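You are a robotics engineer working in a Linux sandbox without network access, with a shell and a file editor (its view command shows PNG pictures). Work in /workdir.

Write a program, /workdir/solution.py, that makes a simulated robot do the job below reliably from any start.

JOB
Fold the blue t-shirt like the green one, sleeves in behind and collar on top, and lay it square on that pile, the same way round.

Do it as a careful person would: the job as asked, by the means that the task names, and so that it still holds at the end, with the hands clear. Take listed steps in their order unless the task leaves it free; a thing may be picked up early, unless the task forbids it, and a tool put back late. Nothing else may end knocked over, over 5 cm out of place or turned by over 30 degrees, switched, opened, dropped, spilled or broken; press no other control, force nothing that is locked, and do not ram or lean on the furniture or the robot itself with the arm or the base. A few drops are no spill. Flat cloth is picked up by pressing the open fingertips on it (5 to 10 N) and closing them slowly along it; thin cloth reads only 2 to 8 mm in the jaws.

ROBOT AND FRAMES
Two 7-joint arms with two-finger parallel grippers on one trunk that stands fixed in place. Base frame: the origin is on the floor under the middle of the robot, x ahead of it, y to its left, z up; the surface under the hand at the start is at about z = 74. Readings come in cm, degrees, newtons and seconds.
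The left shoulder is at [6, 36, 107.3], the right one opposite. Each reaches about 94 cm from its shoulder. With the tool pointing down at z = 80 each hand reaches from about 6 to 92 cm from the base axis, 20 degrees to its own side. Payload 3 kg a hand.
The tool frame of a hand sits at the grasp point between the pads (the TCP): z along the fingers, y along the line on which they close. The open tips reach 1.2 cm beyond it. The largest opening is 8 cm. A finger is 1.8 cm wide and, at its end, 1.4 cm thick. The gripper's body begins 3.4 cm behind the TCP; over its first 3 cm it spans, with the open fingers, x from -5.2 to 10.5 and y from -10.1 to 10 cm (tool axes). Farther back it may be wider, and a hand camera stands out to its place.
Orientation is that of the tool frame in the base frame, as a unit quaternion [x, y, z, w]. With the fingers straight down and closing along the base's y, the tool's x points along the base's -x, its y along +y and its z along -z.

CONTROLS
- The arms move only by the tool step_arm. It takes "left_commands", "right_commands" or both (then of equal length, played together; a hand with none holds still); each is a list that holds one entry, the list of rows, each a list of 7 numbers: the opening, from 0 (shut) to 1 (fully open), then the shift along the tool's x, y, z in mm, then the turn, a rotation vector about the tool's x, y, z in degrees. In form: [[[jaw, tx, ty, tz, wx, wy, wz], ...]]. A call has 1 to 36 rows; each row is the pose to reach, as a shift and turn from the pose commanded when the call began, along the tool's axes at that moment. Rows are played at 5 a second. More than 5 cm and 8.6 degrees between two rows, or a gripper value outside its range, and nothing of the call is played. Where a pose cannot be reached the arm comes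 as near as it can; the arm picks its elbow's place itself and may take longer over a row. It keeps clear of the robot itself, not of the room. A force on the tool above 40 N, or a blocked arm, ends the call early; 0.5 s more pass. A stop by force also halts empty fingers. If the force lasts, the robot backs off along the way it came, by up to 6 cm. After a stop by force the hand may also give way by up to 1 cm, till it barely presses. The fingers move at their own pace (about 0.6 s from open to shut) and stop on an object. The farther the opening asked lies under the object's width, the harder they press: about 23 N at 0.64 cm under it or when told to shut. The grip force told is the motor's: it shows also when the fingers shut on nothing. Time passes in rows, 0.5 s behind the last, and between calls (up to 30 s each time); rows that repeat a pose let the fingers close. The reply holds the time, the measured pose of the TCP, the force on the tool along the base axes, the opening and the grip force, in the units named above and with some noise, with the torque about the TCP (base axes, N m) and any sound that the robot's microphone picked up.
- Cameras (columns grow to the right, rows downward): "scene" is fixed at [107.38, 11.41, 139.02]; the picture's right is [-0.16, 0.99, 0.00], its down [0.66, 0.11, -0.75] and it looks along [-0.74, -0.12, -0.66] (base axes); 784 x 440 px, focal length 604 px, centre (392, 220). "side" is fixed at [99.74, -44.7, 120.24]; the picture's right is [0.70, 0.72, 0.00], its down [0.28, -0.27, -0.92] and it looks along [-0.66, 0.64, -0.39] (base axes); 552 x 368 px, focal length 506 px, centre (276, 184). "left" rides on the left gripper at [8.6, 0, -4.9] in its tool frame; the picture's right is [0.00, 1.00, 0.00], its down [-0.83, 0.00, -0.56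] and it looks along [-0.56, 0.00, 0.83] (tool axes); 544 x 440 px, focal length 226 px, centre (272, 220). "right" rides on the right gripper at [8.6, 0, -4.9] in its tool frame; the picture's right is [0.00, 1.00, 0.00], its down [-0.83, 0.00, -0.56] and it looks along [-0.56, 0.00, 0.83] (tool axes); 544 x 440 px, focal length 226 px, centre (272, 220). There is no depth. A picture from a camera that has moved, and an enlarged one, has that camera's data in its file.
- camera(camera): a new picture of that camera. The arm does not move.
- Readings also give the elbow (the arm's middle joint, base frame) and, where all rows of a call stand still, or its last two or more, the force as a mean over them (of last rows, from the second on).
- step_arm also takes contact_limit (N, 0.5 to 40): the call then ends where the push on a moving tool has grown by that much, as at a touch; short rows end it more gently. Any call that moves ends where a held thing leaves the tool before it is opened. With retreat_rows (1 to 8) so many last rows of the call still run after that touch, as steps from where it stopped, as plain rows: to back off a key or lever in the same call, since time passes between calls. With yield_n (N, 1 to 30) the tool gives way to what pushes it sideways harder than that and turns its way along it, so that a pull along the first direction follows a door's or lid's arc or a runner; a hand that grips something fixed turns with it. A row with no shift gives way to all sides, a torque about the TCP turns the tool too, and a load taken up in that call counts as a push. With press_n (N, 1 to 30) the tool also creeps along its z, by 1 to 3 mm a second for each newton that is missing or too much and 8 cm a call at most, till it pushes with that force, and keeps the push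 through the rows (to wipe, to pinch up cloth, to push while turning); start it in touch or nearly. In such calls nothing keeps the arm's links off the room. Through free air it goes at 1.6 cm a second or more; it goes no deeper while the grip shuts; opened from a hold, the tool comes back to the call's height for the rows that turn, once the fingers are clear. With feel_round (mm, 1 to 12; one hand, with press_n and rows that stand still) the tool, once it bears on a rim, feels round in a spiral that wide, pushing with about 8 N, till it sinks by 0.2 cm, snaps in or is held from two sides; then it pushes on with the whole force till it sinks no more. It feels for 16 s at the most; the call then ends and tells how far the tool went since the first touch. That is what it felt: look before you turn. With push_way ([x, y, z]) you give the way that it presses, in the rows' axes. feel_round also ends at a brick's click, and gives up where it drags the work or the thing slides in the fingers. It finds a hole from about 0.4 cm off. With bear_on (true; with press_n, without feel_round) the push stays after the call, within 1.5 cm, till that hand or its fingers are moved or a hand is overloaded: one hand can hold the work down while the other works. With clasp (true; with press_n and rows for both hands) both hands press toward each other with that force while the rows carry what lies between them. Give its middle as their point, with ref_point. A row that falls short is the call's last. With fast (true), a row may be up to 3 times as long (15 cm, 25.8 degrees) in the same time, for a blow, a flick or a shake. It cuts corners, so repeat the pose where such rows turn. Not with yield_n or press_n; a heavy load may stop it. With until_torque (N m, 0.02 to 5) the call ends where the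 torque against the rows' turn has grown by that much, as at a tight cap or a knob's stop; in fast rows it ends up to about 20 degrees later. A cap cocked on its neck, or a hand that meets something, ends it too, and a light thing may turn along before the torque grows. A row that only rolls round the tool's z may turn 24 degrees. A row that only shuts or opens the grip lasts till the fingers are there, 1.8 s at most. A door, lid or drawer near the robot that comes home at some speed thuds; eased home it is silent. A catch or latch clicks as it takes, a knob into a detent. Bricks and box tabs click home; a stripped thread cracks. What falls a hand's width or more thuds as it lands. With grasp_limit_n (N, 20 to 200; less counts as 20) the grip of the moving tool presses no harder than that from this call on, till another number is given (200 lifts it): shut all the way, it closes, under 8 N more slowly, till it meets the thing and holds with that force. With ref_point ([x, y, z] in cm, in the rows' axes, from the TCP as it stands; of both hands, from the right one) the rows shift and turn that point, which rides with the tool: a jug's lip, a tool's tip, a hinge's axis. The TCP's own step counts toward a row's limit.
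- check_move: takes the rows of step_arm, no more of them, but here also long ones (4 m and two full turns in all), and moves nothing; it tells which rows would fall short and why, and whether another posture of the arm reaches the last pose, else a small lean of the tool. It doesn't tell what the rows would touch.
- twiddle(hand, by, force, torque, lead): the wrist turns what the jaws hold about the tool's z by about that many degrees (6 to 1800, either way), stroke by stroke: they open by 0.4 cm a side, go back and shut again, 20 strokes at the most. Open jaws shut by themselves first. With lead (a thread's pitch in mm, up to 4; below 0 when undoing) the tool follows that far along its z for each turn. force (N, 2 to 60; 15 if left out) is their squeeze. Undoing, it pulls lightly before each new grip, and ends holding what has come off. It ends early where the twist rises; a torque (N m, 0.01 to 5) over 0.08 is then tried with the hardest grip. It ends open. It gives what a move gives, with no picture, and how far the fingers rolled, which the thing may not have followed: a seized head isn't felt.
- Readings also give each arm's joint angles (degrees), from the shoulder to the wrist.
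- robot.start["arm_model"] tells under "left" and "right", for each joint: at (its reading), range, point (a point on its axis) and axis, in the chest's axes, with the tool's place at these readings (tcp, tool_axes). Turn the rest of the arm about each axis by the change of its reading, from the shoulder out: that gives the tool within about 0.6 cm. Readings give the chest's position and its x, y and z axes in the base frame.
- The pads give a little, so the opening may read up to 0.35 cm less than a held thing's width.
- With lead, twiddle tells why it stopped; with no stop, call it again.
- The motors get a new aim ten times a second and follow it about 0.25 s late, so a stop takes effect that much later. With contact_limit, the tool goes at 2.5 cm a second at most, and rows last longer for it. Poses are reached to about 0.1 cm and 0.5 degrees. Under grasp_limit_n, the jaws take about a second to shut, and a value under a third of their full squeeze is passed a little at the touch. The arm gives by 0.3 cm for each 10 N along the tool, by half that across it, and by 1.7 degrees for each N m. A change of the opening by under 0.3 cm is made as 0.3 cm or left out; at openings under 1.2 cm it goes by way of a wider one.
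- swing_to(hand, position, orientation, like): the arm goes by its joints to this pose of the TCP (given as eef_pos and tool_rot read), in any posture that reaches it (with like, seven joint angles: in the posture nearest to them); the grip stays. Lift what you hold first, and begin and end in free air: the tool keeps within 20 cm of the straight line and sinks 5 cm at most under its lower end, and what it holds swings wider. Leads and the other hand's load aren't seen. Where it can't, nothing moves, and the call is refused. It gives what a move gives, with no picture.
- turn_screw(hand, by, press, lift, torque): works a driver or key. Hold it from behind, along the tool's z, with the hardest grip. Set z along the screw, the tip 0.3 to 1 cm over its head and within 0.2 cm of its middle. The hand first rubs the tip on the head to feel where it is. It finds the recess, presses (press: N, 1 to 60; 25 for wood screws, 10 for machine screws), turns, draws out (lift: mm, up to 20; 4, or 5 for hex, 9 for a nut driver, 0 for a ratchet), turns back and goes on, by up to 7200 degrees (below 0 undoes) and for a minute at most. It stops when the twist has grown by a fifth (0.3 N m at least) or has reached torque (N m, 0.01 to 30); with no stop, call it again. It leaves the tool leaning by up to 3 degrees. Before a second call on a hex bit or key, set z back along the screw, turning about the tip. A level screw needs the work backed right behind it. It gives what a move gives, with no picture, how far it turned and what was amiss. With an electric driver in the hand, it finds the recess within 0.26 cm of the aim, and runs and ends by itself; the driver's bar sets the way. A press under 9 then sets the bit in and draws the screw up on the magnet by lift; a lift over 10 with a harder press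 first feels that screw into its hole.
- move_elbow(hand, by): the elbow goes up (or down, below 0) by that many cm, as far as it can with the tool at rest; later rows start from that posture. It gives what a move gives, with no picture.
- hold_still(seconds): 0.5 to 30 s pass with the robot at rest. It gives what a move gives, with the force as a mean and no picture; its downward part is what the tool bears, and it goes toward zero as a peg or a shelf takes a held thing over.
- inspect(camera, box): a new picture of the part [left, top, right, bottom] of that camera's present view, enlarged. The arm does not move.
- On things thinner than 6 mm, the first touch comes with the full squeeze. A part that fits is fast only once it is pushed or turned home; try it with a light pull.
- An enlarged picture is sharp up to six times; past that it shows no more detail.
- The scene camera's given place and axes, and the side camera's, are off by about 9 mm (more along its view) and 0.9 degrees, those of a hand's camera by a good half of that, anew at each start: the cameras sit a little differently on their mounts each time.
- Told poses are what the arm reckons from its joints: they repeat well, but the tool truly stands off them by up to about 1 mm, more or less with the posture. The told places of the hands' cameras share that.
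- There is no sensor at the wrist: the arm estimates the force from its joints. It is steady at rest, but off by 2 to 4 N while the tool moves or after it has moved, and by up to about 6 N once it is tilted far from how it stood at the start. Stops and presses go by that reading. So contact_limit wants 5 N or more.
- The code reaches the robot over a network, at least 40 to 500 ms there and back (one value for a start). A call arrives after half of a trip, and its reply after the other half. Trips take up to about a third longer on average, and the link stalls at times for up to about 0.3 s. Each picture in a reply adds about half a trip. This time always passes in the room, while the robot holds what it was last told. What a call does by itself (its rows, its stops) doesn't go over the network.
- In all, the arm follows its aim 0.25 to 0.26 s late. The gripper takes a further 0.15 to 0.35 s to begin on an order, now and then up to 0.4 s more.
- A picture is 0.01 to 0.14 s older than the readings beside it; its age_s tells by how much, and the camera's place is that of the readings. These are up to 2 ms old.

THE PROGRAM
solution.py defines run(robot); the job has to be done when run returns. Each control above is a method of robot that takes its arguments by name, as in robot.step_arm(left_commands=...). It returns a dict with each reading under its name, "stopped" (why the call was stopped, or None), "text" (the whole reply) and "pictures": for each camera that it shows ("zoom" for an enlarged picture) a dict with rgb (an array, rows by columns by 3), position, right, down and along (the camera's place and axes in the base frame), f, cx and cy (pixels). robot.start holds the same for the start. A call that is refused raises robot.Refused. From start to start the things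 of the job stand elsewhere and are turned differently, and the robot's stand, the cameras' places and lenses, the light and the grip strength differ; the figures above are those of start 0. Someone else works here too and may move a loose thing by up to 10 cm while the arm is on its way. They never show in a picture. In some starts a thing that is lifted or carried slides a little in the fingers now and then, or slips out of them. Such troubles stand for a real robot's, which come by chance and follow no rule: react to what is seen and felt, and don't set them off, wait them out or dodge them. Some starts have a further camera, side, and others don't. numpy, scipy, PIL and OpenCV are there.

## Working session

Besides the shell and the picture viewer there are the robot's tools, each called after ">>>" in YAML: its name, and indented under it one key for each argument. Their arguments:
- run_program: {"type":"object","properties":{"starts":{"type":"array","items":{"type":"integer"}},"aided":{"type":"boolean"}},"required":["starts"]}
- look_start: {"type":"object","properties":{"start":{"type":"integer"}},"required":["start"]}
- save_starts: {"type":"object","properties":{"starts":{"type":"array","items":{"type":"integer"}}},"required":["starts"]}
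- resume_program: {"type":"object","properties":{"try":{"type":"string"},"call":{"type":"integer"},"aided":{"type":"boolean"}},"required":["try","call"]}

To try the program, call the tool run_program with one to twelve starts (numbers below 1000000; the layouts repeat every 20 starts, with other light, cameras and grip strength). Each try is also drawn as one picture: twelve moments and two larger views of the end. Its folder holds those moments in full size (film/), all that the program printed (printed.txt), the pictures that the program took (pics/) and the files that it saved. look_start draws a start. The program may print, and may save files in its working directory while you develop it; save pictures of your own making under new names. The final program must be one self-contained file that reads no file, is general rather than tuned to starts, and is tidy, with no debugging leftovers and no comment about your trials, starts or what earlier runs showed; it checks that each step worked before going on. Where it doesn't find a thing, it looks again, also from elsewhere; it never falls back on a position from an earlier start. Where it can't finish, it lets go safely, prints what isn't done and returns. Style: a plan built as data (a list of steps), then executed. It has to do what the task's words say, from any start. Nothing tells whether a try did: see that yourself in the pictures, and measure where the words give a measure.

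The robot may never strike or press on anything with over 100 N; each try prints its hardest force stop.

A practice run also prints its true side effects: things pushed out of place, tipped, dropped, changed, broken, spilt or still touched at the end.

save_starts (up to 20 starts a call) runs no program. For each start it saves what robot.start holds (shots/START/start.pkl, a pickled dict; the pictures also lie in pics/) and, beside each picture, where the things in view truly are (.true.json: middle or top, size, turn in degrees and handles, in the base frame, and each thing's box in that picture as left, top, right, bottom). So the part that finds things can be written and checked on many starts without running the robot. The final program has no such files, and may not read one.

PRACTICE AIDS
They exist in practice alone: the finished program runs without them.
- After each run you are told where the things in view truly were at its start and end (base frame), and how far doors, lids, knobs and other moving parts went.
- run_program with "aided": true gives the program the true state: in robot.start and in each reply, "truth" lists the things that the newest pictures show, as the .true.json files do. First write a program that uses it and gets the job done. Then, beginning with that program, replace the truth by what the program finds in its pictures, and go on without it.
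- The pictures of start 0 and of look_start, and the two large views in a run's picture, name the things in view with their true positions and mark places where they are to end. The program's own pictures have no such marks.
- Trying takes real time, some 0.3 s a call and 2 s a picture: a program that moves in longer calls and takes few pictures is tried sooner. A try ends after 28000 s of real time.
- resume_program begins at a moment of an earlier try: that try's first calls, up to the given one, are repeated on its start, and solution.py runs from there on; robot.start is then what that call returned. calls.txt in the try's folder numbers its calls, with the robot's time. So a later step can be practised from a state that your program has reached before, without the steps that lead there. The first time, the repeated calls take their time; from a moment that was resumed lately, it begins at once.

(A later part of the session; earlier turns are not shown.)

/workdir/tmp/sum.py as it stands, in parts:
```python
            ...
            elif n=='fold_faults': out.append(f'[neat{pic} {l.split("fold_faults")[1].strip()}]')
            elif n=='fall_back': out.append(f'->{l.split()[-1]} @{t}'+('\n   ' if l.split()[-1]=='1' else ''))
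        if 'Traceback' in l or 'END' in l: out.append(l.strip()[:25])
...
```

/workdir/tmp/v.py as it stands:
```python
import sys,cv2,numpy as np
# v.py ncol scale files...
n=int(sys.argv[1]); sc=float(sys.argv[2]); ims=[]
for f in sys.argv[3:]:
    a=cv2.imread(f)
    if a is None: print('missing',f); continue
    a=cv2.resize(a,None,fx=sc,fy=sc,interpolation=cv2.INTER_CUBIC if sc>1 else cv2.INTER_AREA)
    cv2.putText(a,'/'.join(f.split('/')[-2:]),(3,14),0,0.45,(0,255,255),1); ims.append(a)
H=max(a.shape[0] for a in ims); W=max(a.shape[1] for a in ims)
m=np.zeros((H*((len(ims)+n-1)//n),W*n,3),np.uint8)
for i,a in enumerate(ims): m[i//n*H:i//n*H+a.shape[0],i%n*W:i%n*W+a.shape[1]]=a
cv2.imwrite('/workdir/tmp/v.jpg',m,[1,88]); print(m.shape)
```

```bash
cd /workdir; sed -i 's/^LIMIT=.*/LIMIT=5400/' dev/hook.py; cat src/[a-f]_*.py dev/hook.py > solution.py; rm -rf src_039 src_042; cp -r src src_042
```

```text
(no output)
```

>>> run_program:
  starts: [11,31,51,71,91,81,83,89,90,95,98,99]

```text
start 11: the program ran to its end; ended at 1010 s after 543 calls; force stops 0; side effects: wh tee is still touched; picture: runs/042_start11/film.png
truly, at the start (base frame, cm): blue t-shirt middle [50.5, -47.7, 76.6], its own corners (two of the hem, then the upper outer ends) [[50.6, -49.6, 74.1], [54.4, -44.1, 74.1], [56.8, -40.6, 74.5], [46.5, -56.8, 74.1]], the middle of its top edge [60.9, -42.9, 74.1], 24% lying open; folded green t-shirt middle [21.7, -77.9, 77.1], turned -119.0 degrees; folded grey t-shirt middle [23.2, -77.7, 75.0], turned -122.0 degrees
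truly, at the end (base frame, cm): blue t-shirt middle [65.4, -35.2, 74.7], its own corners (two of the hem, then the upper outer ends) [[59.2, -32.3, 74.6], [58.2, -12.2, 72.8], [43.7, -38.5, 74.1], [87.2, -46.8, 74.1]], the middle of its top edge [65.7, -52.5, 74.2], 69% lying open; tub middle [89.7, -30.4, 76.5], turned -139.0 degrees

start 31: the program ran to its end; ended at 1054 s after 560 calls; force stops 0; side effects: none; picture: runs/042_start31/film.png
truly, at the start (base frame, cm): blue t-shirt middle [50.4, -47.7, 76.6], its own corners (two of the hem, then the upper outer ends) [[50.6, -49.6, 74.1], [54.4, -44.1, 74.1], [56.8, -40.7, 74.5], [46.5, -56.8, 74.1]], the middle of its top edge [60.9, -42.9, 74.1], 24% lying open; folded green t-shirt middle [21.6, -77.9, 77.1], turned -119.0 degrees; folded grey t-shirt middle [23.1, -77.7, 75.0], turned -122.0 degrees; wooden peg middle [40.6, -86.6, 74.8], turned -55.0 degrees
truly, at the end (base frame, cm): blue t-shirt middle [59.2, -42.7, 75.5], its own corners (two of the hem, then the upper outer ends) [[45.0, -40.5, 74.2], [58.1, -17.8, 75.1], [52.5, -46.7, 74.1], [65.4, -63.4, 74.8]], the middle of its top edge [60.7, -51.6, 74.7], 39% lying open; tub middle [89.2, -30.1, 76.5], turned -137.0 degrees

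start 51: the program ran to its end; ended at 342 s after 199 calls; force stops 0; side effects: none; picture: runs/042_start51/film.png
truly, at the start (base frame, cm): blue t-shirt middle [50.4, -47.7, 76.6], its own corners (two of the hem, then the upper outer ends) [[50.6, -49.6, 74.1], [54.4, -44.1, 74.1], [56.8, -40.7, 74.5], [46.5, -56.8, 74.1]], the middle of its top edge [60.9, -42.9, 74.1], 24% lying open
truly, at the end (base frame, cm): blue t-shirt middle [20.8, -77.6, 79.6], its own corners (two of the hem, then the upper outer ends) [[29.4, -82.6, 78.4], [24.3, -83.6, 79.5], [25.1, -75.4, 79.9], [21.3, -78.5, 78.2]], the middle of its top edge [30.0, -82.4, 79.6], 27% lying open; folded green t-shirt middle [21.6, -77.5, 77.1], turned -120.0 degrees; folded grey t-shirt middle [22.8, -77.6, 75.0], turned -121.0 degrees; wooden peg middle [40.6, -86.6, 74.8], turned -55.0 degrees

start 71: the program ran to its end; ended at 1018 s after 555 calls; force stops 0; side effects: wh tee is still touched; picture: runs/042_start71/film.png
truly, at the start (base frame, cm): blue t-shirt middle [50.5, -47.7, 76.6], its own corners (two of the hem, then the upper outer ends) [[50.6, -49.6, 74.1], [54.4, -44.1, 74.1], [56.8, -40.6, 74.5], [46.5, -56.8, 74.1]], the middle of its top edge [60.9, -42.9, 74.1], 24% lying open
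truly, at the end (base frame, cm): blue t-shirt middle [50.6, -76.1, 103.7], its own corners (two of the hem, then the upper outer ends) [[53.6, -77.4, 127.7], [50.0, -72.7, 118.1], [46.2, -71.7, 84.3], [54.3, -77.2, 96.8]], the middle of its top edge [44.8, -78.8, 86.2], 11% lying open

start 91: the program ran to its end; ended at 1051 s after 545 calls; force stops 0; side effects: wh tee is still touched; picture: runs/042_start91/film.png
truly, at the start (base frame, cm): blue t-shirt middle [50.5, -47.7, 76.6], its own corners (two of the hem, then the upper outer ends) [[50.6, -49.6, 74.1], [54.4, -44.1, 74.1], [56.8, -40.6, 74.5], [46.5, -56.8, 74.1]], the middle of its top edge [60.9, -42.9, 74.1], 24% lying open
truly, at the end (base frame, cm): blue t-shirt middle [59.9, -43.9, 75.3], its own corners (two of the hem, then the upper outer ends) [[59.1, -22.5, 77.3], [50.2, -43.1, 75.9], [65.9, -64.6, 74.6], [49.4, -48.9, 74.1]], the middle of its top edge [57.9, -59.0, 77.0], 40% lying open; tub middle [88.7, -31.5, 76.5], turned -135.0 degrees; wooden peg middle [40.7, -86.6, 74.8], turned -55.0 degrees

start 81: the program ran to its end; ended at 1018 s after 449 calls; force stops 0; side effects: wh pile was pushed out of place; wh tee is still touched; picture: runs/042_start81/film.png
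truly, at the start (base frame, cm): blue t-shirt middle [68.4, 0.3, 76.6], its own corners (two of the hem, then the upper outer ends) [[70.2, -0.2, 74.1], [66.5, 5.3, 74.1], [64.1, 8.8, 74.5], [75.5, -6.6, 74.1]], the middle of its top edge [67.6, 11.8, 74.1], 24% lying open; folded green t-shirt middle [69.9, -35.4, 77.1], turned -66.0 degrees; folded grey t-shirt middle [70.6, -34.7, 75.0], turned -68.0 degrees
truly, at the end (base frame, cm): blue t-shirt middle [63.6, 6.4, 76.4], its own corners (two of the hem, then the upper outer ends) [[61.6, 13.4, 74.3], [55.7, 16.1, 75.5], [67.9, 4.0, 74.1], [62.1, 9.7, 79.4]], the middle of its top edge [68.5, 3.3, 78.1], 23% lying open; folded grey t-shirt middle [69.8, -25.2, 75.0], turned -97.0 degrees; folded green t-shirt middle [69.0, -24.9, 77.1], turned -96.0 degrees; wooden peg middle [90.0, -27.5, 74.8], turned -10.0 degrees

start 83: the program ran to its end; ended at 342 s after 145 calls; force stops 0; side effects: none; picture: runs/042_start83/film.png
truly, at the start (base frame, cm): blue t-shirt middle [69.4, 1.4, 76.6], its own corners (two of the hem, then the upper outer ends) [[71.2, 0.8, 74.1], [67.5, 6.4, 74.1], [65.1, 9.8, 74.5], [76.4, -5.6, 74.1]], the middle of its top edge [68.7, 12.8, 74.1], 24% lying open; folded green t-shirt middle [73.4, -36.4, 77.1], turned -82.0 degrees; folded grey t-shirt middle [74.6, -35.4, 75.0], turned -85.0 degrees
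truly, at the end (base frame, cm): blue t-shirt middle [72.4, -37.0, 79.3], its own corners (two of the hem, then the upper outer ends) [[80.4, -34.9, 78.3], [83.3, -37.8, 78.3], [74.6, -31.7, 79.2], [74.2, -39.3, 78.2]], the middle of its top edge [83.8, -36.4, 79.3], 29% lying open; folded green t-shirt middle [73.3, -36.4, 77.1], turned -83.0 degrees; folded grey t-shirt middle [74.4, -35.6, 75.0], turned -84.0 degrees

start 89: the program ran to its end; ended at 552 s after 224 calls; force stops 1, the hardest at 40 N; side effects: none; picture: runs/042_start89/film.png
truly, at the start (base frame, cm): blue t-shirt middle [71.2, -7.8, 76.6], its own corners (two of the hem, then the upper outer ends) [[72.6, -9.1, 74.1], [71.7, -2.4, 74.1], [71.1, 1.7, 74.5], [74.5, -17.1, 74.1]], the middle of its top edge [75.7, 2.9, 74.1], 24% lying open; folded green t-shirt middle [68.8, -48.3, 77.1], turned -106.0 degrees; folded grey t-shirt middle [69.8, -48.2, 75.0], turned -109.0 degrees; tub middle [85.0, 30.5, 76.5], turned -90.0 degrees
truly, at the end (base frame, cm): blue t-shirt middle [69.8, -49.7, 79.7], its own corners (two of the hem, then the upper outer ends) [[79.8, -53.3, 78.3], [78.0, -56.7, 78.3], [72.6, -47.5, 80.1], [67.4, -47.8, 78.8]], the middle of its top edge [81.1, -50.9, 79.2], 26% lying open; folded green t-shirt middle [69.0, -48.5, 77.1], turned -108.0 degrees; folded grey t-shirt middle [70.0, -48.6, 75.0], turned -109.0 degrees

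start 90: the program ran to its end; ended at 328 s after 147 calls; force stops 0; side effects: none; picture: runs/042_start90/film.png
truly, at the start (base frame, cm): blue t-shirt middle [76.2, -3.7, 76.6], its own corners (two of the hem, then the upper outer ends) [[77.7, -4.8, 74.1], [76.0, 1.6, 74.1], [74.8, 5.7, 74.5], [80.5, -12.6, 74.1]], the middle of its top edge [79.2, 7.4, 74.1], 24% lying open; folded green t-shirt middle [73.4, -30.9, 77.1], turned -86.0 degrees; folded grey t-shirt middle [74.6, -30.3, 75.0], turned -89.0 degrees; wooden peg middle [95.0, -32.5, 74.8], turned -10.0 degrees
truly, at the end (base frame, cm): blue t-shirt middle [72.1, -31.8, 79.7], its own corners (two of the hem, then the upper outer ends) [[79.7, -31.8, 78.3], [80.1, -32.9, 78.7], [76.5, -27.3, 79.6], [69.9, -33.1, 78.2]], the middle of its top edge [83.1, -30.1, 78.6], 26% lying open; folded green t-shirt middle [73.2, -31.0, 77.1], turned -88.0 degrees; folded grey t-shirt middle [74.3, -30.7, 75.0], turned -90.0 degrees

start 95: the program ran to its end; ended at 1078 s after 447 calls; force stops 1, the hardest at 40 N; side effects: wh tee is still touched; picture: runs/042_start95/film.png
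truly, at the start (base frame, cm): blue t-shirt middle [72.9, -0.2, 76.6], its own corners (two of the hem, then the upper outer ends) [[74.6, -1.1, 74.1], [72.2, 5.1, 74.1], [70.6, 9.0, 74.5], [78.2, -8.5, 74.1]], the middle of its top edge [74.8, 11.2, 74.1], 24% lying open; folded green t-shirt middle [72.8, -34.4, 77.1], turned -90.0 degrees; folded grey t-shirt middle [73.8, -34.1, 75.0], turned -93.0 degrees; wooden peg middle [95.0, -27.5, 74.8], turned -10.0 degrees
truly, at the end (base frame, cm): blue t-shirt middle [71.0, -20.3, 103.9], its own corners (two of the hem, then the upper outer ends) [[74.3, -25.3, 98.2], [69.9, -24.8, 82.6], [71.0, -20.8, 83.0], [70.8, -22.0, 128.3]], the middle of its top edge [64.7, -18.5, 105.0], 12% lying open; folded green t-shirt middle [72.4, -34.3, 77.1], turned -92.0 degrees; folded grey t-shirt middle [73.4, -34.4, 75.0], turned -93.0 degrees

start 98: the program ran to its end; ended at 353 s after 153 calls; force stops 0; side effects: none; picture: runs/042_start98/film.png
truly, at the start (base frame, cm): blue t-shirt middle [66.2, -0.5, 76.6], its own corners (two of the hem, then the upper outer ends) [[67.7, -1.7, 74.1], [66.2, 4.8, 74.1], [65.2, 8.9, 74.5], [70.3, -9.5, 74.1]], the middle of its top edge [69.6, 10.4, 74.1], 24% lying open; folded green t-shirt middle [68.8, -36.2, 77.1], turned -75.0 degrees; folded grey t-shirt middle [69.8, -34.9, 75.0], turned -78.0 degrees; tub middle [85.0, 35.5, 76.5], turned -90.0 degrees
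truly, at the end (base frame, cm): blue t-shirt middle [69.2, -36.1, 79.5], its own corners (two of the hem, then the upper outer ends) [[77.2, -32.3, 78.3], [77.9, -36.1, 78.5], [68.2, -30.9, 79.1], [71.6, -38.8, 78.2]], the middle of its top edge [80.5, -34.6, 78.3], 26% lying open; folded green t-shirt middle [69.3, -35.7, 77.1], turned -77.0 degrees; folded grey t-shirt middle [70.3, -34.7, 75.0], turned -78.0 degrees

start 99: the program ran to its end; ended at 481 s after 190 calls; force stops 0; side effects: none; picture: runs/042_start99/film.png
truly, at the start (base frame, cm): blue t-shirt middle [69.6, -7.1, 76.6], its own corners (two of the hem, then the upper outer ends) [[71.2, -8.2, 74.1], [69.3, -1.8, 74.1], [68.0, 2.3, 74.5], [74.2, -15.8, 74.1]], the middle of its top edge [72.4, 4.1, 74.1], 24% lying open; folded green t-shirt middle [68.9, -44.9, 77.1], turned -69.0 degrees; folded grey t-shirt middle [69.8, -44.0, 75.0], turned -72.0 degrees
truly, at the end (base frame, cm): blue t-shirt middle [68.9, -46.0, 79.5], its own corners (two of the hem, then the upper outer ends) [[78.4, -43.1, 78.3], [77.2, -45.1, 78.4], [70.9, -41.3, 79.4], [71.8, -47.7, 78.2]], the middle of its top edge [79.0, -42.0, 78.7], 26% lying open; folded green t-shirt middle [68.7, -45.0, 77.1], turned -71.0 degrees; folded grey t-shirt middle [69.6, -44.4, 75.0], turned -73.0 degrees
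```

```bash
cd /workdir; sed -i "s/elif n=='fall_back'/elif n=='retreat'/" tmp/sum.py; python tmp/sum.py 042 | sed -E 's/(t[lr]\.[0-9]+ ){2}//g' | cut -c1-1800; grep -h -E "leant|force" runs/042_start*/log.txt | cut -c1-400 | head
```

```text
042_start11 tr.36 >40 tr.40 >39 tr.38 >46 >47 tl.52 >42 tr.29 [fit10 1.0] Sl.46/r.42 Sl.34/r.42 Sl.74/r.40 [hem11-] FAIL(the shirt's lower half does not lie flat) [fit12 1.44] FAIL(the shirt does not lie flat enough to tell its corners) ->1 @1282
    tr.18 >43 >45 tl.38 >39 tr.42 [fit18 0.81] FAIL(the shirt does not lie flat enough to tell its corners) ->1 @1738
    >41 tr.38 >45 >46 tl.43 >42 tr.40 [fit25 1.21] FAIL(the shirt does not lie flat enough to tell its corners) ->1 @2337
    >45 >48 tl.65 >42 tr.35 [fit31 0.31] Sl.49/r.44 Sl.20/r.44 Sl.38/r.46 [hem32+] FAIL(the left hand would not reach the shirt's right side) ->1 @3086
    tr.36 >41 tr.37 >39 tr.41 >42 tr.22 >47 >47 tl.62 >39 tr.34 [fit41 0.88] FAIL(the left hand reaches neither sleeve) ->1 @3941
    tr.37 >41 tr.43 >41 tr.22 >46 >47 tl.46 >41 tr.38 [fit49 1.45] FAIL(the shirt does not lie flat enough to tell its corners) ->1 @4837
    tr.62 >32 tr.34 >47 >48 tl.46 >42 tr.36 [fit56 0.27] FAIL(swing_to was refused: it found no way there; nothing moved) Sl.52/r.38 Sl.42/r.38 [ 5451] Traceback (most r [ 5451] END
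042_start31 tr.33 >41 tr.41 >44 >47 tl.37 >41 tr.41 [fit9 0.86] FAIL(the shirt does not lie flat enough to tell its corners) ->1 @888
    tr.37 >41 tr.44 >45 >47 tl.59 >42 tr.48 [fit16 0.8] Sl.51/r.40 Sl.33/r.40 Sl.37/r.41 [hem17+] Ml.48/r.37 Ml.37/r.37 Ml.41/r.48 [body18-] FAIL(the shirt does not lie flat with its print up) [fit19 1.05] ->2 @1898 Sl.48/r.37 Sl.22/r.37 Sl.44/r.41 [hem20+] Ml.55/r.37 Ml.33/r.37 Ml.37/r.44 [body21-] FAIL(the shirt does not lie flat with its print up) ->1 @2303
    tr.33 >42 tr.33 >46 >48 tl.63 >43 tr.37 [fit28 0.58] Sl.48/r.37 Sl.37/r.37 Sl.85/r.37 [hem29-] FAIL(the shirt's lower half does not lie flat) [fit30 1.46] FAIL(the shirt does not lie flat enough to tell its corners) ->1 @3054
    tr.44 >44 >48 tl.67 >42 tr.44 [fit36 0.51] FAIL(an upper corner is covered) [fit37 0.5] ->2 @3453 FAIL(an upper corner is covered) ->1 @3468
    tr.44 >43 >45 tl.70 >42 tr.37 [fit43 0.29] Sl.51/r.40 Sl.40/r.40 Sl.74/r.44 [hem44+] Ml.40/r.37 Ml.40/r.37 Ml.41/r.41 [body45-] FAIL(the shirt does not lie flat with its print up) [fit46 0.41] ->2 @4475 Sl.51/r.40 Sl.40/r.40 Sl.44/r.37 [hem47+] Ml.48/r.37 Ml.37/r.37 Ml.33/r.30 [body48-] FAIL(the shirt does not lie flat with its print up) ->1 @4764
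    tr.48 >44 >45 tl.67 >39 tr.67 [fit54 1.3] FAIL(the shirt does not lie flat enough to tell its corners) ->1 @5263
    [ 5412] Traceback (most r [ 5412] END
042_start51 tr.35 >39 tr.48 >41 tr.22 >44 >45 tl.62 >40 tr.38 [fit10 0.52] Sl.50/r.35 Sl.40/r.35 Sl.42/r.35 [hem11+] Ml.51/r.40 Ml.42/r.40 Ml.38/r.32 [body12+] Hl.46/r.38 Hl.35/r.38 Hl.38/r.38 [half13+] [half15+] Pl.30/r.26 Pl.30/r.26 Pl.53/r.82 [neat17 []] [ 2006] END
042_start71 tr.31 >41 tr.38 >40 tr.38 >42 tr.34 >46 >49 tl.42 >42 tr.38 [fit11 1.04] Sl.51/r.40 Sl.31/r.40 Sl.61/r.38 [hem12+] Ml.54/r.42 Ml.54/r.42 Ml.38/r.42 [body13-] FAIL(the shirt does not lie flat with its print up) [fit14 1.23] FAIL(the shirt does not lie flat enough to tell its corners) ->1 @1546
    tr.38 >42 tr.35 >39 >26 tr.24 >34 tr.46 >40 tr.47 >35 >33 tr.38 >44 >46 tl.45 >42 tr.22 [fit29 0.48] Sl.52/r.40 Sl.33/r.40 Sl.74/r.37 [hem30+] Ml.52/r.39 Ml.32/r.39 Ml.46/r.38 [body31+] Hl.46/r.36 Hl.29/r.36 Hl.36/r.40 [half32+] [half34+] Pl.26/r.30 Pl.26/r.30 Pl.41/r.76 [neat36 ['it has a pleat']] FAIL(the shirt does not lie neatly on the pile: it has a pleat) [half37-] FAIL(the shirt is not folded in half neatly) clear_piler.37 clear_piler.37 clear_piler.28 ->1 @4494
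    tr.70 >38 tr.46 >39 tr.48 >41 tr.46 >39 tr.46 >36 tr.44 >40 tr.39 [ 5428] Traceback (most r [ 5428] END
042_start81 tl.66 >38 tl.32 >44 tr.34 [fit6 0.59] Sl.47/r.40 Sl.37/r.40 Sl.36/r.36 [hem7+] Ml.51/r.42 Ml.41/r.42 Ml.38/r.29 [body8+] Hl.51/r.45 Hl.41/r.45 Hl.48/r.34 [half9+] [half11+] Pl.28/r.29 Pl.26/r.29 Pl.55/r.67 [neat13 ['its edges are off']] FAIL(the shirt does not lie neatly on the pile: its edges are off) [half14-] FAIL(the shirt is not folded in half neatly) clear_piler.35 clear_piler.35 clear_piler.69 ->1 @1903
    tl.71 >30 >45 tr.31 [fit21 0.68] Sl.49/r.37 Sl.20/r.37 Sl.48/r.36 [hem22+] Ml.47/r.38 Ml.37/r.38 Ml.36/r.38 [body24+] Hl.51/r.38 Hl.51/r.38 Hl.36/r.43 [half25+] [half27+] Pl.24/r.31 Pl.24/r.31 Pl.59/r.71 FAIL(step_arm was refused: row 1 steps farther than a row can; nothing move) [half29-] FAIL(the shirt is not folded in half neatly) ->1 @3435
    tl.95 >14 tl.48 >27 tl.27 >39 tl.45 >38 tl.38 >45 tr.38 [fit38 0.6] Sl.54/r.35 Sl.24/r.35 Sl.43/r.38 [hem39+] Ml.41/r.35 Ml.41/r.35 Ml.41/r.38 [body40+] Hl.49/r.38 Hl.49/r.38 Hl.39/r.45 [half41+] [half43+] Pl.29/r.32 Pl.29/r.32 Pl.57/r.78 [neat45 ['it has a pleat']] FAIL(the shirt does not lie neatly on the pile: it has a pleat) [half46-] FAIL(the shirt is not folded in half neatly) clear_piler.40 clear_piler.40 clear_piler.00 clear_piler.00 clear_piler.00 clear_piler.22 [ 5412] Traceback (most r Traceback (most recent ca [ 5412] END
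042_start83 tl.34 >38 tl.36 >40 tl.44 >43 tr.44 [fit7 0.8] Sl.50/r.37 Sl.21/r.37 Sl.47/r.47 [hem8+] Ml.45/r.39 Ml.16/r.39 Ml.42/r.34 [body11+] Hl.47/r.37 Hl.37/r.37 Hl.44/r.44 [half12+] [half14+] Pl.25/r.28 Pl.25/r.28 Pl.70/r.65 [neat16 []] [ 2006] END
042_start89 tl.51 >37 tl.36 >35 >30 >44 tr.48 [fit12 0.65] FAIL(the shirt does not lie flat enough to tell its corners) ->1 @1448
    tl.36 >44 tr.36 [fit17 0.43] Sl.44/r.41 Sl.14/r.41 Sl.18/r.36 [hem18+] Ml.53/r.38 Ml.32/r.38 Ml.36/r.39 [body20+] Hl.47/r.35 Hl.17/r.35 Hl.36/r.36 [half21+] [half23+] Pl.25/r.31 Pl.25/r.31 Pl.45/r.63 [neat25 []] FAIL(the arm was stopped: stopped in row 11 (right hand): the force on the ) ->7 @2806 [ 2853] END
042_start90 tl.64 >38 tl.41 >36 tl.46 >46 tr.46 [fit7 0.53] Sl.47/r.41 Sl.35/r.41 Sl.61/r.41 [hem8+] Ml.49/r.35 Ml.49/r.35 Ml.32/r.32 [body10+] Hl.47/r.38 Hl.18/r.38 Hl.38/r.41 [half11+] [half13+] Pl.31/r.25 Pl.31/r.25 Pl.81/r.72 [neat15 []] [ 2058] END
042_start91 tr.29 >41 tr.42 >38 tr.44 >39 tr.46 >42 tr.44 >45 >48 tl.27 >43 tr.46 [fit12 0.58] FAIL(the shirt does not lie flat enough to tell its corners) ->1 @1350
    tr.50 >43 >46 tl.48 >42 tr.23 [fit18 1.4] FAIL(the shirt does not lie flat enough to tell its corners) ->1 @1915
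    tr.42 >49 >51 tl.67 >45 tr.65 [fit24 0.63] Sl.47/r.43 Sl.37/r.43 Sl.78/r.48 [hem25-] FAIL(the shirt's lower half does not lie flat) [fit26 0.71] ->2 @2683 Sl.54/r.41 Sl.35/r.41 Sl.67/r.25 [hem27-] FAIL(the shirt's lower half does not lie flat) ->1 @2861
    tr.42 >36 tr.44 >38 tr.42 >43 >44 tl.65 >38 tr.40 [fit35 1.1] FAIL(an upper corner is covered) [fit36 1.09] ->2 @3519 FAIL(an upper corner is covered) ->1 @3540
    tr.42 >44 >45 tl.42 >38 tr.27 [fit42 1.31] FAIL(the shirt does not lie flat enough to tell its corners) ->1 @3973
    tr.44 >43 >48 tl.48 >44 tr.40 [fit48 1.0] FAIL(the shirt does not lie flat enough to tell its corners) ->1 @4582
    tr.23 >41 tr.42 >44 >45 tl.42 >40 tr.67 [fit55 0.9] FAIL(an upper corner is covered) [fit56 0.9] ->2 @5208 FAIL(an upper corner is covered) ->1 @5226
    tr.42 >45 >46 tl.34 >43 [ 5410] Traceback (most r [ 5410] END
042_start95 tl.41 >38 tl.38 >37 tl.43 >42 tl.41 >40 tl.26 >45 tr.49 [fit9 0.4] Sl.52/r.35 Sl.35/r.35 Sl.52/r.38 [hem10+] Ml.47/r.38 Ml.35/r.38 Ml.38/r.41 [body12+] Hl.55/r.38 Hl.35/r.38 Hl.41/r.38 [half13+] [half15+] Pl.31/r.31 Pl.31/r.31 Pl.67/r.75 [neat17 ['its edges are off']] FAIL(the shirt does not lie neatly on the pile: its edges are off) [half18-] FAIL(the shirt is not folded in half neatly) clear_piler.41 clear_piler.41 clear_piler.35 ->1 @2545
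    tl.38 >33 tl.41 >46 tr.32 [fit25 0.52] Sl.47/r.41 Sl.38/r.41 Sl.41/r.38 [hem26+] Ml.52/r.38 Ml.32/r.38 Ml.35/r.41 [body28+] Hl.38/r.41 Hl.38/r.41 Hl.38/r.41 [half29+] [half31+] Pl.31/r.31 Pl.31/r.28 Pl.52/r.38 Pr.80 Pr.80 Pr.41 Pr.44 Pr.44 FAIL(the arm was stopped: stopped in row 1 (right hand): the force on the t) FAIL(a hand fell short of its pose) [half33-] FAIL(the shirt is not folded in half neatly) ->1 @3736
    tl.61 >25 >41 tl.35 >42 tl.46 >42 tl.41 >44 tr.46 [fit45 0.82] FAIL(swing_to was refused: it found no way there; nothing moved) Sl.38/r.35 Sl.38/r.35 Sl.67/r.38 [hem46+] Ml.38/r.38 Ml.38/r.38 Ml.41/r.43 [body48-] FAIL(the shirt does not lie flat with its print up) [fit49 1.16] FAIL(the shirt does not lie flat enough to tell its corners) ->1 @5311
    [ 5415] Traceback (most r [ 5415] END
042_start98 tl.48 >38 tl.45 >37 tl.42 >42 tl.45 >43 tr.51 [fit8 0.98] Sl.51/r.38 Sl.42/r.38 Sl.42/r.61 [hem9+] Ml.54/r.42 Ml.22/r.42 Ml.38/r.45 [body12+] Hl.45/r.42 Hl.35/r.42 Hl.42/r.58 [half13+] [half15+] Pl.31/r.28 Pl.31/r.31 Pl.58/r.70 [neat17 []] [ 2131] END
042_start99 tl.66 >38 tl.37 >35 tl.41 >44 tr.37 [fit7 0.86] Sl.54/r.39 Sl.33/r.39 Sl.71/r.42 [hem8-] FAIL(the shirt's lower half does not lie flat) [fit9 1.59] FAIL(the shirt does not lie flat enough to tell its corners) ->1 @1246
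    >43 tr.53 [fit14 0.66] Sl.54/r.44 Sl.23/r.44 Sl.37/r.70 [hem15+] Ml.49/r.39 Ml.39/r.39 Ml.41/r.41 [body16+] Hl.56/r.39 Hl.56/r.39 Hl.36/r.44 [half17+] [half19+] Pl.25/r.27 Pl.25/r.27 Pl.77/r.80 [neat21 []] [ 2691] END
[ 2797] 519s step_ push_pile<return_pile<run r:[76.1,-18.7,76.3]F[-1,1,2]w8.01q[28,66,-15,61,-12,68,-54] stopped in row 11 (right hand): the force on the tool passed its limit at 40 N (the readings are from after the stop); the commanded pose is now the measured one
[ 2797] FAILED push_pile<return_pile<run the arm was stopped: stopped in row 11 (right hand): the force on the tool passed its limit at 40 N (the readings are from after the stop); the commanded pose is now the measured one
[ 3589] 703s step_ take<take_tuck_line<lay_on_pile r:[64.4,19.0,75.8]F[-3,-3,1]w6.44q[36,67,13,65,-48,38,75] stopped in row 1 (right hand): the force on the tool passed its limit at 40 N (the readings are from after the stop); the commanded pose is now the measured one
[ 3589] FAILED take<take_tuck_line<lay_on_pile the arm was stopped: stopped in row 1 (right hand): the force on the tool passed its limit at 40 N (the readings are from after the stop); the commanded pose is now the measured one
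```

```bash
cd /workdir; r=runs/042_start; python tmp/v.py 4 1.6 ${r}81/see013.png ${r}81/see045.png ${r}95/see017.png ${r}71/see036.png ${r}51/see017.png ${r}83/see016.png ${r}89/see025.png ${r}90/see015.png ${r}98/see017.png ${r}99/see021.png
```

```text
(960, 1408, 3)
```

View /workdir/tmp/v.jpg

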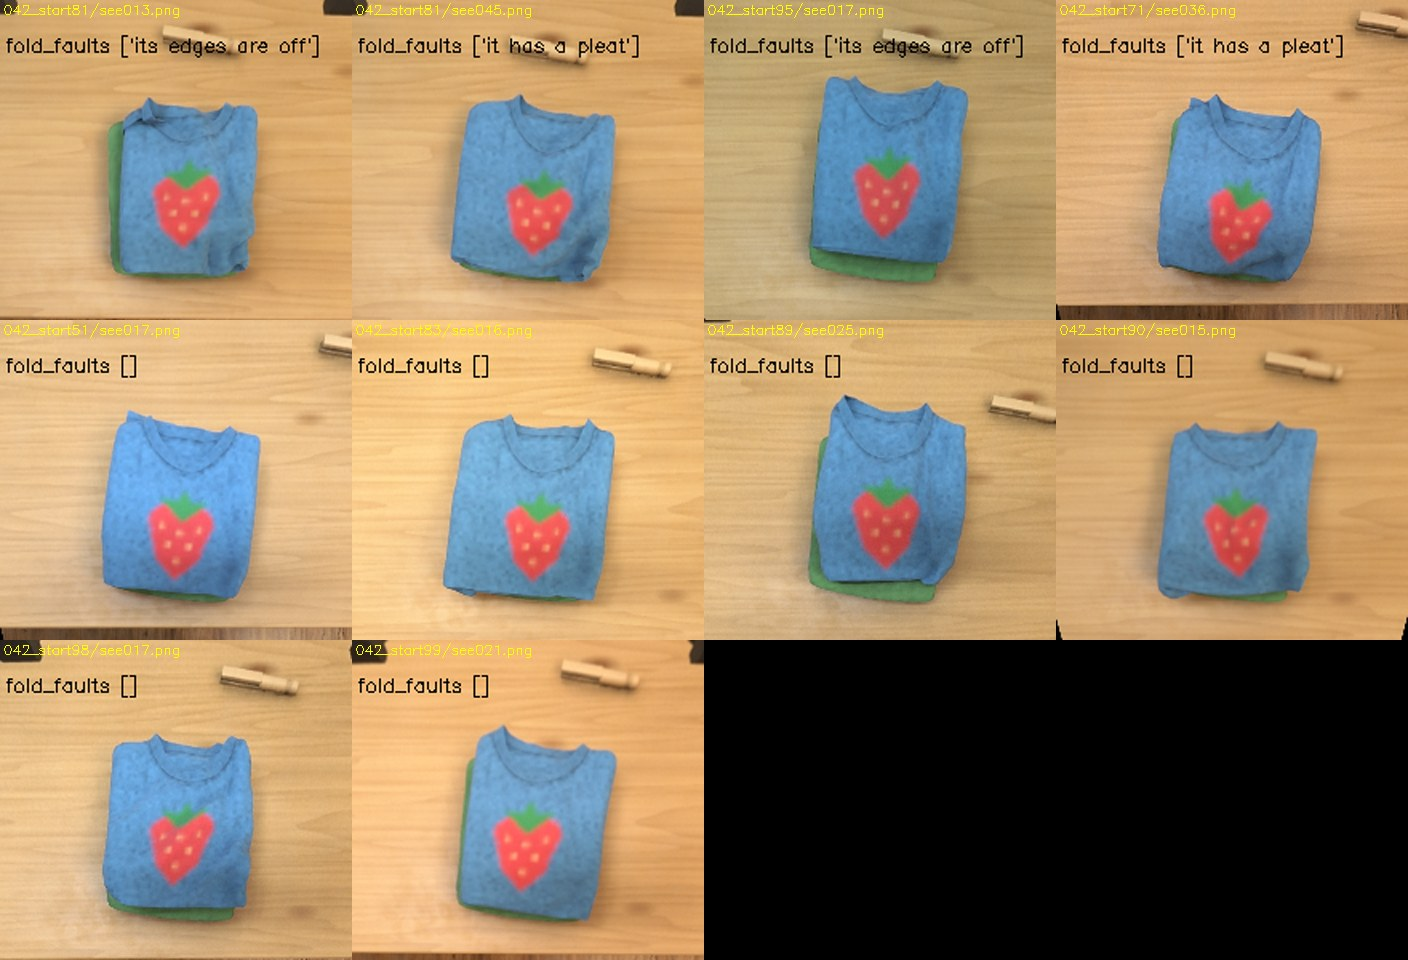

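```bash
cd /workdir; f(){ grep -v -E "PLAN|PIC|working_push|parking|BENCH" runs/042_start$1/log.txt | awk -v a=$2 -v b=$3 '{t=substr($0,2,5)+0} t>=a && t<=b' | cut -c1-260; echo; }; f 81 3000 3440; f 95 3330 3700; f 89 2700 2860
```

```text
[ 3001] 542s swing swing<look<locate_pile r:[60.9,-35.4,112.0]F[-1,0,-1]w7.99q[-17,5,18,104,-1,82,2] 
[ 3002] SEE find_pile ((69.8-35.3j) 18.5)
[ 3006] 545s swing swing<push_pile<fetch_pile r:[74.3,-48.8,92.0]F[1,0,0]w7.99q[-29,44,20,78,3,71,-123] 
[ 3007] 547s step_ push_pile<fetch_pile<run r:[74.3,-48.8,83.9]F[1,0,0]w7.99q[-29,50,19,79,2,64,-124] 
[ 3011] 550s step_ push_pile<fetch_pile<run r:[74.3,-48.7,75.7]F[1,-2,0]w7.99q[-28,59,18,76,1,58,-126] 
[ 3017] 554s step_ push_pile<fetch_pile<run r:[67.5,-35.0,75.7]F[3,-1,-1]w7.99q[-23,43,21,111,12,28,-102] 
[ 3018] 555s step_ push_pile<fetch_pile<run r:[67.0,-39.1,92.0]F[3,0,0]w7.99q[-29,24,23,113,15,46,-102] 
[ 3022] 559s swing swing<look<see_half r:[63.1,8.9,112.0]F[1,0,1]w7.99q[33,37,6,57,2,88,37] 
[ 3023] SEE find_half ((77.5+8.3j) -181.9)
[ 3026] 562s swing swing<look<locate_pile r:[59.6,-24.4,112.0]F[-1,-1,0]w7.99q[-3,5,15,104,1,82,12] 
[ 3027] SEE find_pile ((68.6-25.2j) -2.5)
[ 3027] STEP lay the shirt on the pile with the sleeves behind
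[ 3029] 564s swing swing<rest<take_tuck_line r:[44.0,-42.0,106.0]F[1,0,2]w7.99q[-9,-28,0,148,0,60,0] 
[ 3034] 569s swing swing<take_tuck_line<lay_on_pile l:[68.0,28.8,100.0]F[-1,1,0]w3.16q[-28,21,38,106,-15,58,-153] 
[ 3038] 572s swing swing<take_tuck_line<lay_on_pile r:[50.4,5.3,100.0]F[2,-1,1]w7.99q[18,10,28,123,-39,38,76] 
[ 3040] 575s step_ take_tuck_line<lay_on_pile<run l:[75.6,16.7,88.0]F[-2,1,0]w3.16q[-9,49,33,82,-29,58,-152] 
[ 3041] FOLLOW True
[ 3043] 577s step_ take<take_tuck_line<lay_on_pile l:[75.6,16.8,83.0]F[0,0,1]w5.24q[-8,53,31,81,-31,54,-151] r:[59.4,17.5,83.1]F[1,1,1]w5.31q[31,51,20,85,-55,40,86] 
[ 3049] 578s step_ take<take_tuck_line<lay_on_pile l:[75.6,16.8,75.8]F[0,-3,3]w5.24q[-6,61,28,78,-33,50,-150] r:[59.4,17.5,76.0]F[2,-2,2]w5.31q[34,59,16,80,-58,37,89] 
[ 3121] 586s step_ pinch<take<take_tuck_line l:[75.7,16.7,75.7]F[0,-1,8]w0.60q[-6,61,28,78,-33,49,-150] r:[59.7,17.5,76.0]F[1,-2,10]w0.73q[34,59,16,80,-58,37,88] 
[ 3129] 587s step_ take<take_tuck_line<lay_on_pile l:[75.6,16.8,78.6]F[-2,0,0]w0.59q[-7,57,29,80,-32,51,-150] r:[59.4,17.3,78.4]F[1,-1,0]w0.71q[33,56,17,83,-56,37,88] 
[ 3143] FOLLOW False
[ 3158] FOLLOW False
[ 3168] FOLLOW False
[ 3178] FOLLOW False
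[ 3183] FOLLOW False
[ 3198] FOLLOW False
[ 3284] 597s step_ lay_on_pile<run<run l:[61.4,-14.4,112.9]F[2,-1,-2]w0.56q[52,18,-8,110,14,-5,-10] r:[73.8,-25.3,112.7]F[0,1,1]w0.64q[-36,62,90,66,-58,104,-110]  left hand out of reach, approached as far as the arm can: row 36 (row 36: the arm would meet the 
[ 3286] FILM 11 scene
[ 3288] FILM 12 side
[ 3290] FAILED lay_on_pile<run<run step_arm was refused: row 1 steps farther than a row can; nothing moved
[ 3310] 600s step_ let_go<run<run l:[55.4,-6.3,116.7]F[2,1,-2]w4.83q[59,0,-18,130,0,-6,0] 
[ 3324] 603s swing swing<rest<let_go l:[43.9,41.9,106.0]F[0,-1,1]w4.83q[-8,-28,0,149,0,60,0] 
[ 3355] 608s step_ lay_in_line<let_go<run r:[64.8,14.8,129.4]F[3,0,1]w0.60q[-11,42,79,76,-59,52,27] 
[ 3383] 611s step_ lay_in_line<let_go<run r:[64.7,-1.3,78.4]F[1,0,1]w0.60q[-12,65,54,90,-60,58,30] 
[ 3400] 613s step_ release<let_go<run r:[64.6,-1.4,87.8]F[1,0,1]w4.00q[-16,57,61,92,-54,64,28] 
[ 3406] 616s swing swing<rest<let_go r:[44.0,-42.1,106.0]F[1,0,1]w4.00q[-9,-28,0,149,0,59,0] 
[ 3409] 620s swing swing<look<see_half r:[63.1,8.7,112.0]F[0,-2,1]w4.00q[33,37,6,58,3,87,37] 
[ 3410] 621s step_ swing<look<see_half r:[63.1,8.7,112.0]F[0,-2,1]w7.99q[33,37,6,58,3,87,37] 
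[ 3412] SEE find_half None
[ 3412] FAILED see_half<see_both<retreat the shirt is not folded in half neatly
[ 3414] 624s swing swing<look<clear_pile r:[59.7,-25.1,112.0]F[0,0,0]w7.99q[-3,4,14,104,1,81,11] 
[ 3416] 626s swing swing<look<locate_pile r:[59.6,-25.2,112.0]F[0,0,0]w7.99q[-3,4,14,104,1,81,11] 
[ 3417] SEE find_pile ((68.6-25.2j) -3.5)
[ 3420] 628s swing swing<push_pile<return_pile r:[69.6,-10.9,92.0]F[1,0,1]w7.99q[34,42,-8,78,-19,75,-52] 
[ 3421] 629s step_ push_pile<return_pile<clear_pile r:[69.4,-10.9,84.0]F[1,-3,2]w7.99q[33,49,-7,79,-20,69,-49] 
[ 3425] 633s step_ push_pile<return_pile<clear_pile r:[69.4,-10.9,75.6]F[1,-3,2]w7.99q[32,58,-7,76,-20,63,-47] 
[ 3430] 636s step_ push_pile<return_pile<clear_pile r:[66.3,-25.0,75.6]F[-1,-1,4]w7.99q[27,43,-13,109,-35,34,-60] 
[ 3431] 638s step_ push_pile<return_pile<clear_pile r:[65.2,-21.2,91.9]F[0,-1,0]w7.99q[29,23,-10,112,-32,50,-66] 
[ 3434] 641s swing swing<look<locate_shirt r:[60.8,2.1,112.0]F[1,-1,0]w7.99q[28,27,7,72,2,89,34] 
[ 3435] SEE retreat 1
[ 3435] STEP draw the shirt out by two opposite corners
[ 3435] SEE sharpest_corner (59.2+13.1j)
[ 3435] GRIP left 3.9 (61+9.7j) -38
[ 3438] 644s swing swing<rest<take_tip r:[44.0,-42.0,106.0]F[2,-1,2]w7.99q[-8,-28,-1,148,0,60,0] 
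[ 3440] 647s swing swing<approach<take_tip l:[60.9,9.8,94.1]F[0,1,0]w4.83q[-1,21,28,113,-13,49,-4] 

[ 3331] 623s step_ take<fold_in_half<run l:[73.9,13.5,78.5]F[0,1,0]w0.38q[1,53,20,85,-16,44,-64] r:[74.1,-13.4,78.4]F[-1,-2,-2]w0.41q[1,54,20,84,-17,44,-65] 
[ 3356] 627s step_ fold_in_half<run<run l:[60.9,24.2,101.5]F[0,0,1]w0.38q[-16,6,27,121,3,53,-81] r:[61.0,-2.9,101.6]F[-1,-2,0]w0.41q[2,20,30,104,-6,56,-55] 
[ 3382] 631s step_ fold_in_half<run<run l:[80.7,24.0,76.2]F[0,1,2]w0.38q[-3,64,16,67,-12,51,-78] r:[80.8,-2.9,76.2]F[-3,-1,1]w0.41q[12,72,19,56,-18,41,-62] 
[ 3392] 634s step_ release<fold_in_half<run l:[80.6,24.0,85.7]F[0,1,2]w3.19q[-4,53,18,71,-11,57,-77] r:[80.7,-3.1,85.6]F[-1,-2,-1]w3.22q[10,61,21,63,-16,46,-61] 
[ 3395] 637s swing swing<rest<look l:[44.0,42.0,106.0]F[1,1,1]w3.19q[-9,-28,0,149,0,59,0] 
[ 3398] 640s swing swing<look<see_half r:[66.4,10.6,112.0]F[1,-1,-2]w3.22q[33,40,5,55,3,80,36] 
[ 3399] 641s step_ swing<look<see_half r:[66.4,10.6,112.0]F[-1,-3,-2]w8.00q[33,40,5,55,3,80,36] 
[ 3400] SEE find_half ((83+10.6j) -180.0)
[ 3400] STEP bring the pile within reach of both hands
[ 3402] 644s swing swing<look<locate_pile r:[64.6,-34.3,112.0]F[0,-2,-2]w8.00q[-9,12,12,95,-2,84,3] 
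[ 3404] SEE find_pile ((73.2-34.4j) 0.0)
[ 3407] 649s swing swing<push_pile<fetch_pile r:[73.2,-48.6,92.0]F[-2,-3,-1]w8.00q[-35,39,25,89,5,60,-107] 
[ 3408] 650s step_ push_pile<fetch_pile<run r:[73.2,-48.6,83.9]F[-1,-4,-1]w8.00q[-34,46,23,90,3,52,-108] 
[ 3412] 654s step_ push_pile<fetch_pile<run r:[73.2,-48.6,75.8]F[-1,-3,-1]w8.00q[-32,55,22,87,2,46,-110] 
[ 3417] 657s step_ push_pile<fetch_pile<run r:[72.4,-33.0,75.8]F[-1,-4,-3]w8.00q[-20,49,22,100,7,31,-92] 
[ 3419] 659s step_ push_pile<fetch_pile<run r:[71.6,-36.9,92.0]F[-2,-3,-1]w8.00q[-28,30,26,104,10,46,-92] 
[ 3422] 663s swing swing<look<see_half r:[68.5,10.5,112.0]F[-1,-2,-2]w8.00q[33,40,4,55,4,75,34] 
[ 3424] SEE find_half ((82.9+10.6j) -180.0)
[ 3426] 665s swing swing<look<locate_pile r:[65.2,-22.3,112.0]F[1,-2,-1]w8.00q[0,16,14,89,-1,85,14] 
[ 3427] SEE find_pile ((73.9-23j) -7.0)
[ 3427] STEP lay the shirt on the pile with the sleeves behind
[ 3431] 669s swing swing<rest<take_tuck_line r:[44.0,-42.0,106.0]F[-1,0,-2]w8.00q[-8,-28,0,148,0,60,0] 
[ 3435] 673s swing swing<take_tuck_line<lay_on_pile l:[68.0,31.0,100.0]F[-1,1,1]w3.19q[-30,21,38,107,-15,58,-156] 
[ 3438] 676s swing swing<take_tuck_line<lay_on_pile r:[55.5,7.0,99.9]F[-2,-3,-1]w8.00q[19,18,26,113,-41,39,72] 
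[ 3440] 678s step_ take_tuck_line<lay_on_pile<run l:[80.8,19.0,88.2]F[-1,1,1]w3.19q[-6,57,31,64,-28,65,-155] 
[ 3441] FOLLOW True
[ 3444] 682s step_ take<take_tuck_line<lay_on_pile l:[80.8,19.0,83.1]F[0,0,1]w5.31q[-17,72,55,62,-56,70,-146] r:[64.3,19.2,83.1]F[-1,-2,-1]w5.31q[33,58,18,70,-49,43,74] 
[ 3448] 683s step_ take<take_tuck_line<lay_on_pile l:[80.8,19.0,76.0]F[1,1,1]w5.31q[-14,78,51,58,-57,66,-147] r:[64.4,19.1,76.0]F[-3,-3,-1]w5.28q[35,67,15,65,-50,39,76] 
[ 3473] 688s step_ pinch<take<take_tuck_line l:[80.9,18.9,75.7]F[0,-1,9]w0.52q[-14,79,51,57,-57,65,-148] r:[64.8,19.3,75.8]F[0,-1,9]w0.38q[36,68,15,63,-50,39,75] 
[ 3480] 688s step_ take<take_tuck_line<lay_on_pile l:[80.6,19.0,78.4]F[0,0,-1]w0.52q[-16,75,52,61,-56,66,-147] r:[64.4,18.8,78.3]F[-1,-1,0]w0.38q[35,63,15,68,-49,39,76] 
[ 3493] 690s step_ take<take_tuck_line<lay_on_pile r:[64.4,18.8,78.2]F[-1,-1,-2]w5.80q[35,63,15,68,-49,39,76] 
[ 3499] 691s step_ take<take_tuck_line<lay_on_pile r:[64.5,19.2,76.2]F[-3,0,0]w5.80q[36,67,14,65,-49,39,76] 
[ 3527] 695s step_ pinch<take<take_tuck_line r:[65.0,19.1,75.8]F[-2,-5,10]w0.41q[36,68,14,64,-49,38,75] 
[ 3539] 696s step_ take<take_tuck_line<lay_on_pile r:[64.4,18.9,78.3]F[-1,-1,-1]w0.41q[35,63,14,68,-48,39,75] 
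[ 3581] 702s step_ take<take_tuck_line<lay_on_pile r:[64.3,18.9,78.3]F[0,-2,-2]w6.44q[36,63,14,68,-48,39,75] 
[ 3589] 703s step_ take<take_tuck_line<lay_on_pile r:[64.4,19.0,75.8]F[-3,-3,1]w6.44q[36,67,13,65,-48,38,75] stopped in row 1 (right hand): the force on the tool passed its limit at 40 N (the readings are from after the stop); the commanded pose is now the mea
[ 3589] FAILED take<take_tuck_line<lay_on_pile the arm was stopped: stopped in row 1 (right hand): the force on the tool passed its limit at 40 N (the readings are from after the stop); the commanded pose is now the measured one
[ 3604] 705s step_ let_go<run<run r:[64.4,18.9,78.8]F[-3,-2,-2]w4.90q[36,63,14,68,-47,39,74]  right hand out of reach, approached as far as the arm can: row 2 (row 2: the arm would meet the other arm; short by 1.0 cm and 0.0 degrees)
[ 3604] FAILED let_go<run<run a hand fell short of its pose
[ 3627] 709s swing swing<rest<let_go r:[44.0,-42.0,106.0]F[-1,-2,-2]w4.90q[-8,-28,-1,149,0,59,0] 
[ 3667] 715s step_ lay_in_line<let_go<run l:[70.5,-10.2,129.5]F[0,3,0]w0.49q[2,29,47,72,-31,43,15] 
[ 3697] 719s step_ lay_in_line<let_go<run l:[70.3,45.0,78.6]F[0,0,0]w0.49q[-29,44,23,102,-26,39,16] 

[ 2736] 492s step_ lay_on_pile<run<run l:[65.5,-28.3,81.6]F[1,-3,-1]w0.36q[64,76,-30,53,-19,21,77] r:[81.8,-30.1,81.4]F[1,1,3]w0.60q[-26,73,54,64,-56,68,-148] 
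[ 2740] FILM 7 scene
[ 2744] FILM 8 side
[ 2760] 495s step_ release<lay_on_pile<run l:[65.7,-28.3,91.1]F[1,-2,-1]w3.18q[65,64,-28,61,-20,24,72] r:[82.0,-30.2,90.6]F[0,0,2]w3.21q[-28,66,59,64,-53,76,-149] 
[ 2762] FILM 9 scene
[ 2763] FILM 10 side
[ 2765] 498s step_ lay_on_pile<run<run l:[56.2,0.3,99.6]F[0,-1,-1]w3.18q[58,10,-23,126,-20,25,46] 
[ 2766] FILM 11 scene
[ 2767] FILM 12 side
[ 2769] 502s swing swing<rest<look l:[44.0,42.0,106.0]F[-1,-1,-2]w3.18q[-8,-28,-1,149,0,59,0] 
[ 2773] 507s swing swing<look<see_neat r:[69.2,-22.2,112.0]F[0,1,1]w3.21q[1,24,15,77,-4,89,15] 
[ 2774] 508s step_ swing<look<see_neat r:[69.2,-22.2,112.0]F[0,1,1]w8.01q[1,24,15,77,-4,89,15] 
[ 2775] SEE fold_faults []
[ 2775] STEP put the pile back
[ 2777] 511s swing swing<push_pile<return_pile r:[77.0,-7.9,92.5]F[-1,-1,2]w8.01q[33,62,-12,45,-13,84,-53] 
[ 2778] 512s step_ push_pile<return_pile<run r:[77.0,-8.0,84.5]F[-1,1,2]w8.01q[33,67,-12,47,-13,77,-51] 
[ 2781] 516s step_ push_pile<return_pile<run r:[76.9,-8.2,76.2]F[-1,-1,1]w8.01q[32,74,-12,46,-13,70,-47] 
[ 2797] 519s step_ push_pile<return_pile<run r:[76.1,-18.7,76.3]F[-1,1,2]w8.01q[28,66,-15,61,-12,68,-54] stopped in row 11 (right hand): the force on the tool passed its limit at 40 N (the readings are from after the stop); the commanded pose is now the measur
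[ 2797] FAILED push_pile<return_pile<run the arm was stopped: stopped in row 11 (right hand): the force on the tool passed its limit at 40 N (the readings are from after the stop); the commanded pose is now the measured one
[ 2801] 522s step_ let_go<run<run l:[38.0,50.0,110.0]F[-1,-2,-1]w4.77q[-14,-38,-9,149,-6,68,-10] 
[ 2802] 523s swing swing<rest<let_go l:[44.0,42.0,106.0]F[-2,0,0]w4.77q[-8,-28,-1,149,-1,60,0] 
[ 2803] 525s step_ let_go<run<run r:[70.1,-26.6,94.0]F[-1,0,1]w4.80q[30,33,-18,94,-18,67,-58] 
[ 2806] 528s swing swing<rest<let_go r:[44.0,-42.0,106.0]F[0,0,0]w4.80q[-8,-28,0,148,0,60,0] 
[ 2806] SEE retreat 7
[ 2806] STEP put the pile back
[ 2809] 532s swing swing<push_pile<return_pile r:[77.0,-8.0,92.4]F[0,0,1]w4.80q[32,62,-11,45,-14,84,-53] 
[ 2809] 533s step_ swing<push_pile<return_pile r:[77.0,-7.9,92.4]F[0,0,1]w8.01q[32,62,-11,45,-14,84,-53] 
[ 2810] 535s step_ push_pile<return_pile<run r:[77.0,-8.0,84.3]F[0,1,1]w8.01q[32,67,-10,47,-14,78,-50] 
[ 2813] 539s step_ push_pile<return_pile<run r:[76.9,-8.0,76.3]F[0,0,1]w8.01q[32,74,-10,45,-15,70,-47] 
[ 2845] 544s step_ push_pile<return_pile<run r:[72.5,-38.3,75.7]F[-2,2,2]w8.01q[18,54,-18,88,-14,52,-58] 
[ 2848] 546s step_ push_pile<return_pile<run r:[73.7,-34.5,92.0]F[-1,0,2]w8.01q[23,40,-19,85,-14,68,-61] 
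[ 2850] 549s swing swing<look<see_home r:[60.4,-48.7,112.0]F[-1,1,0]w8.01q[-28,6,17,102,-4,82,-10] 
[ 2853] 551s swing swing<rest<run r:[44.0,-42.0,106.0]F[2,0,0]w8.01q[-9,-28,0,148,0,60,0] 
[ 2853] END
```

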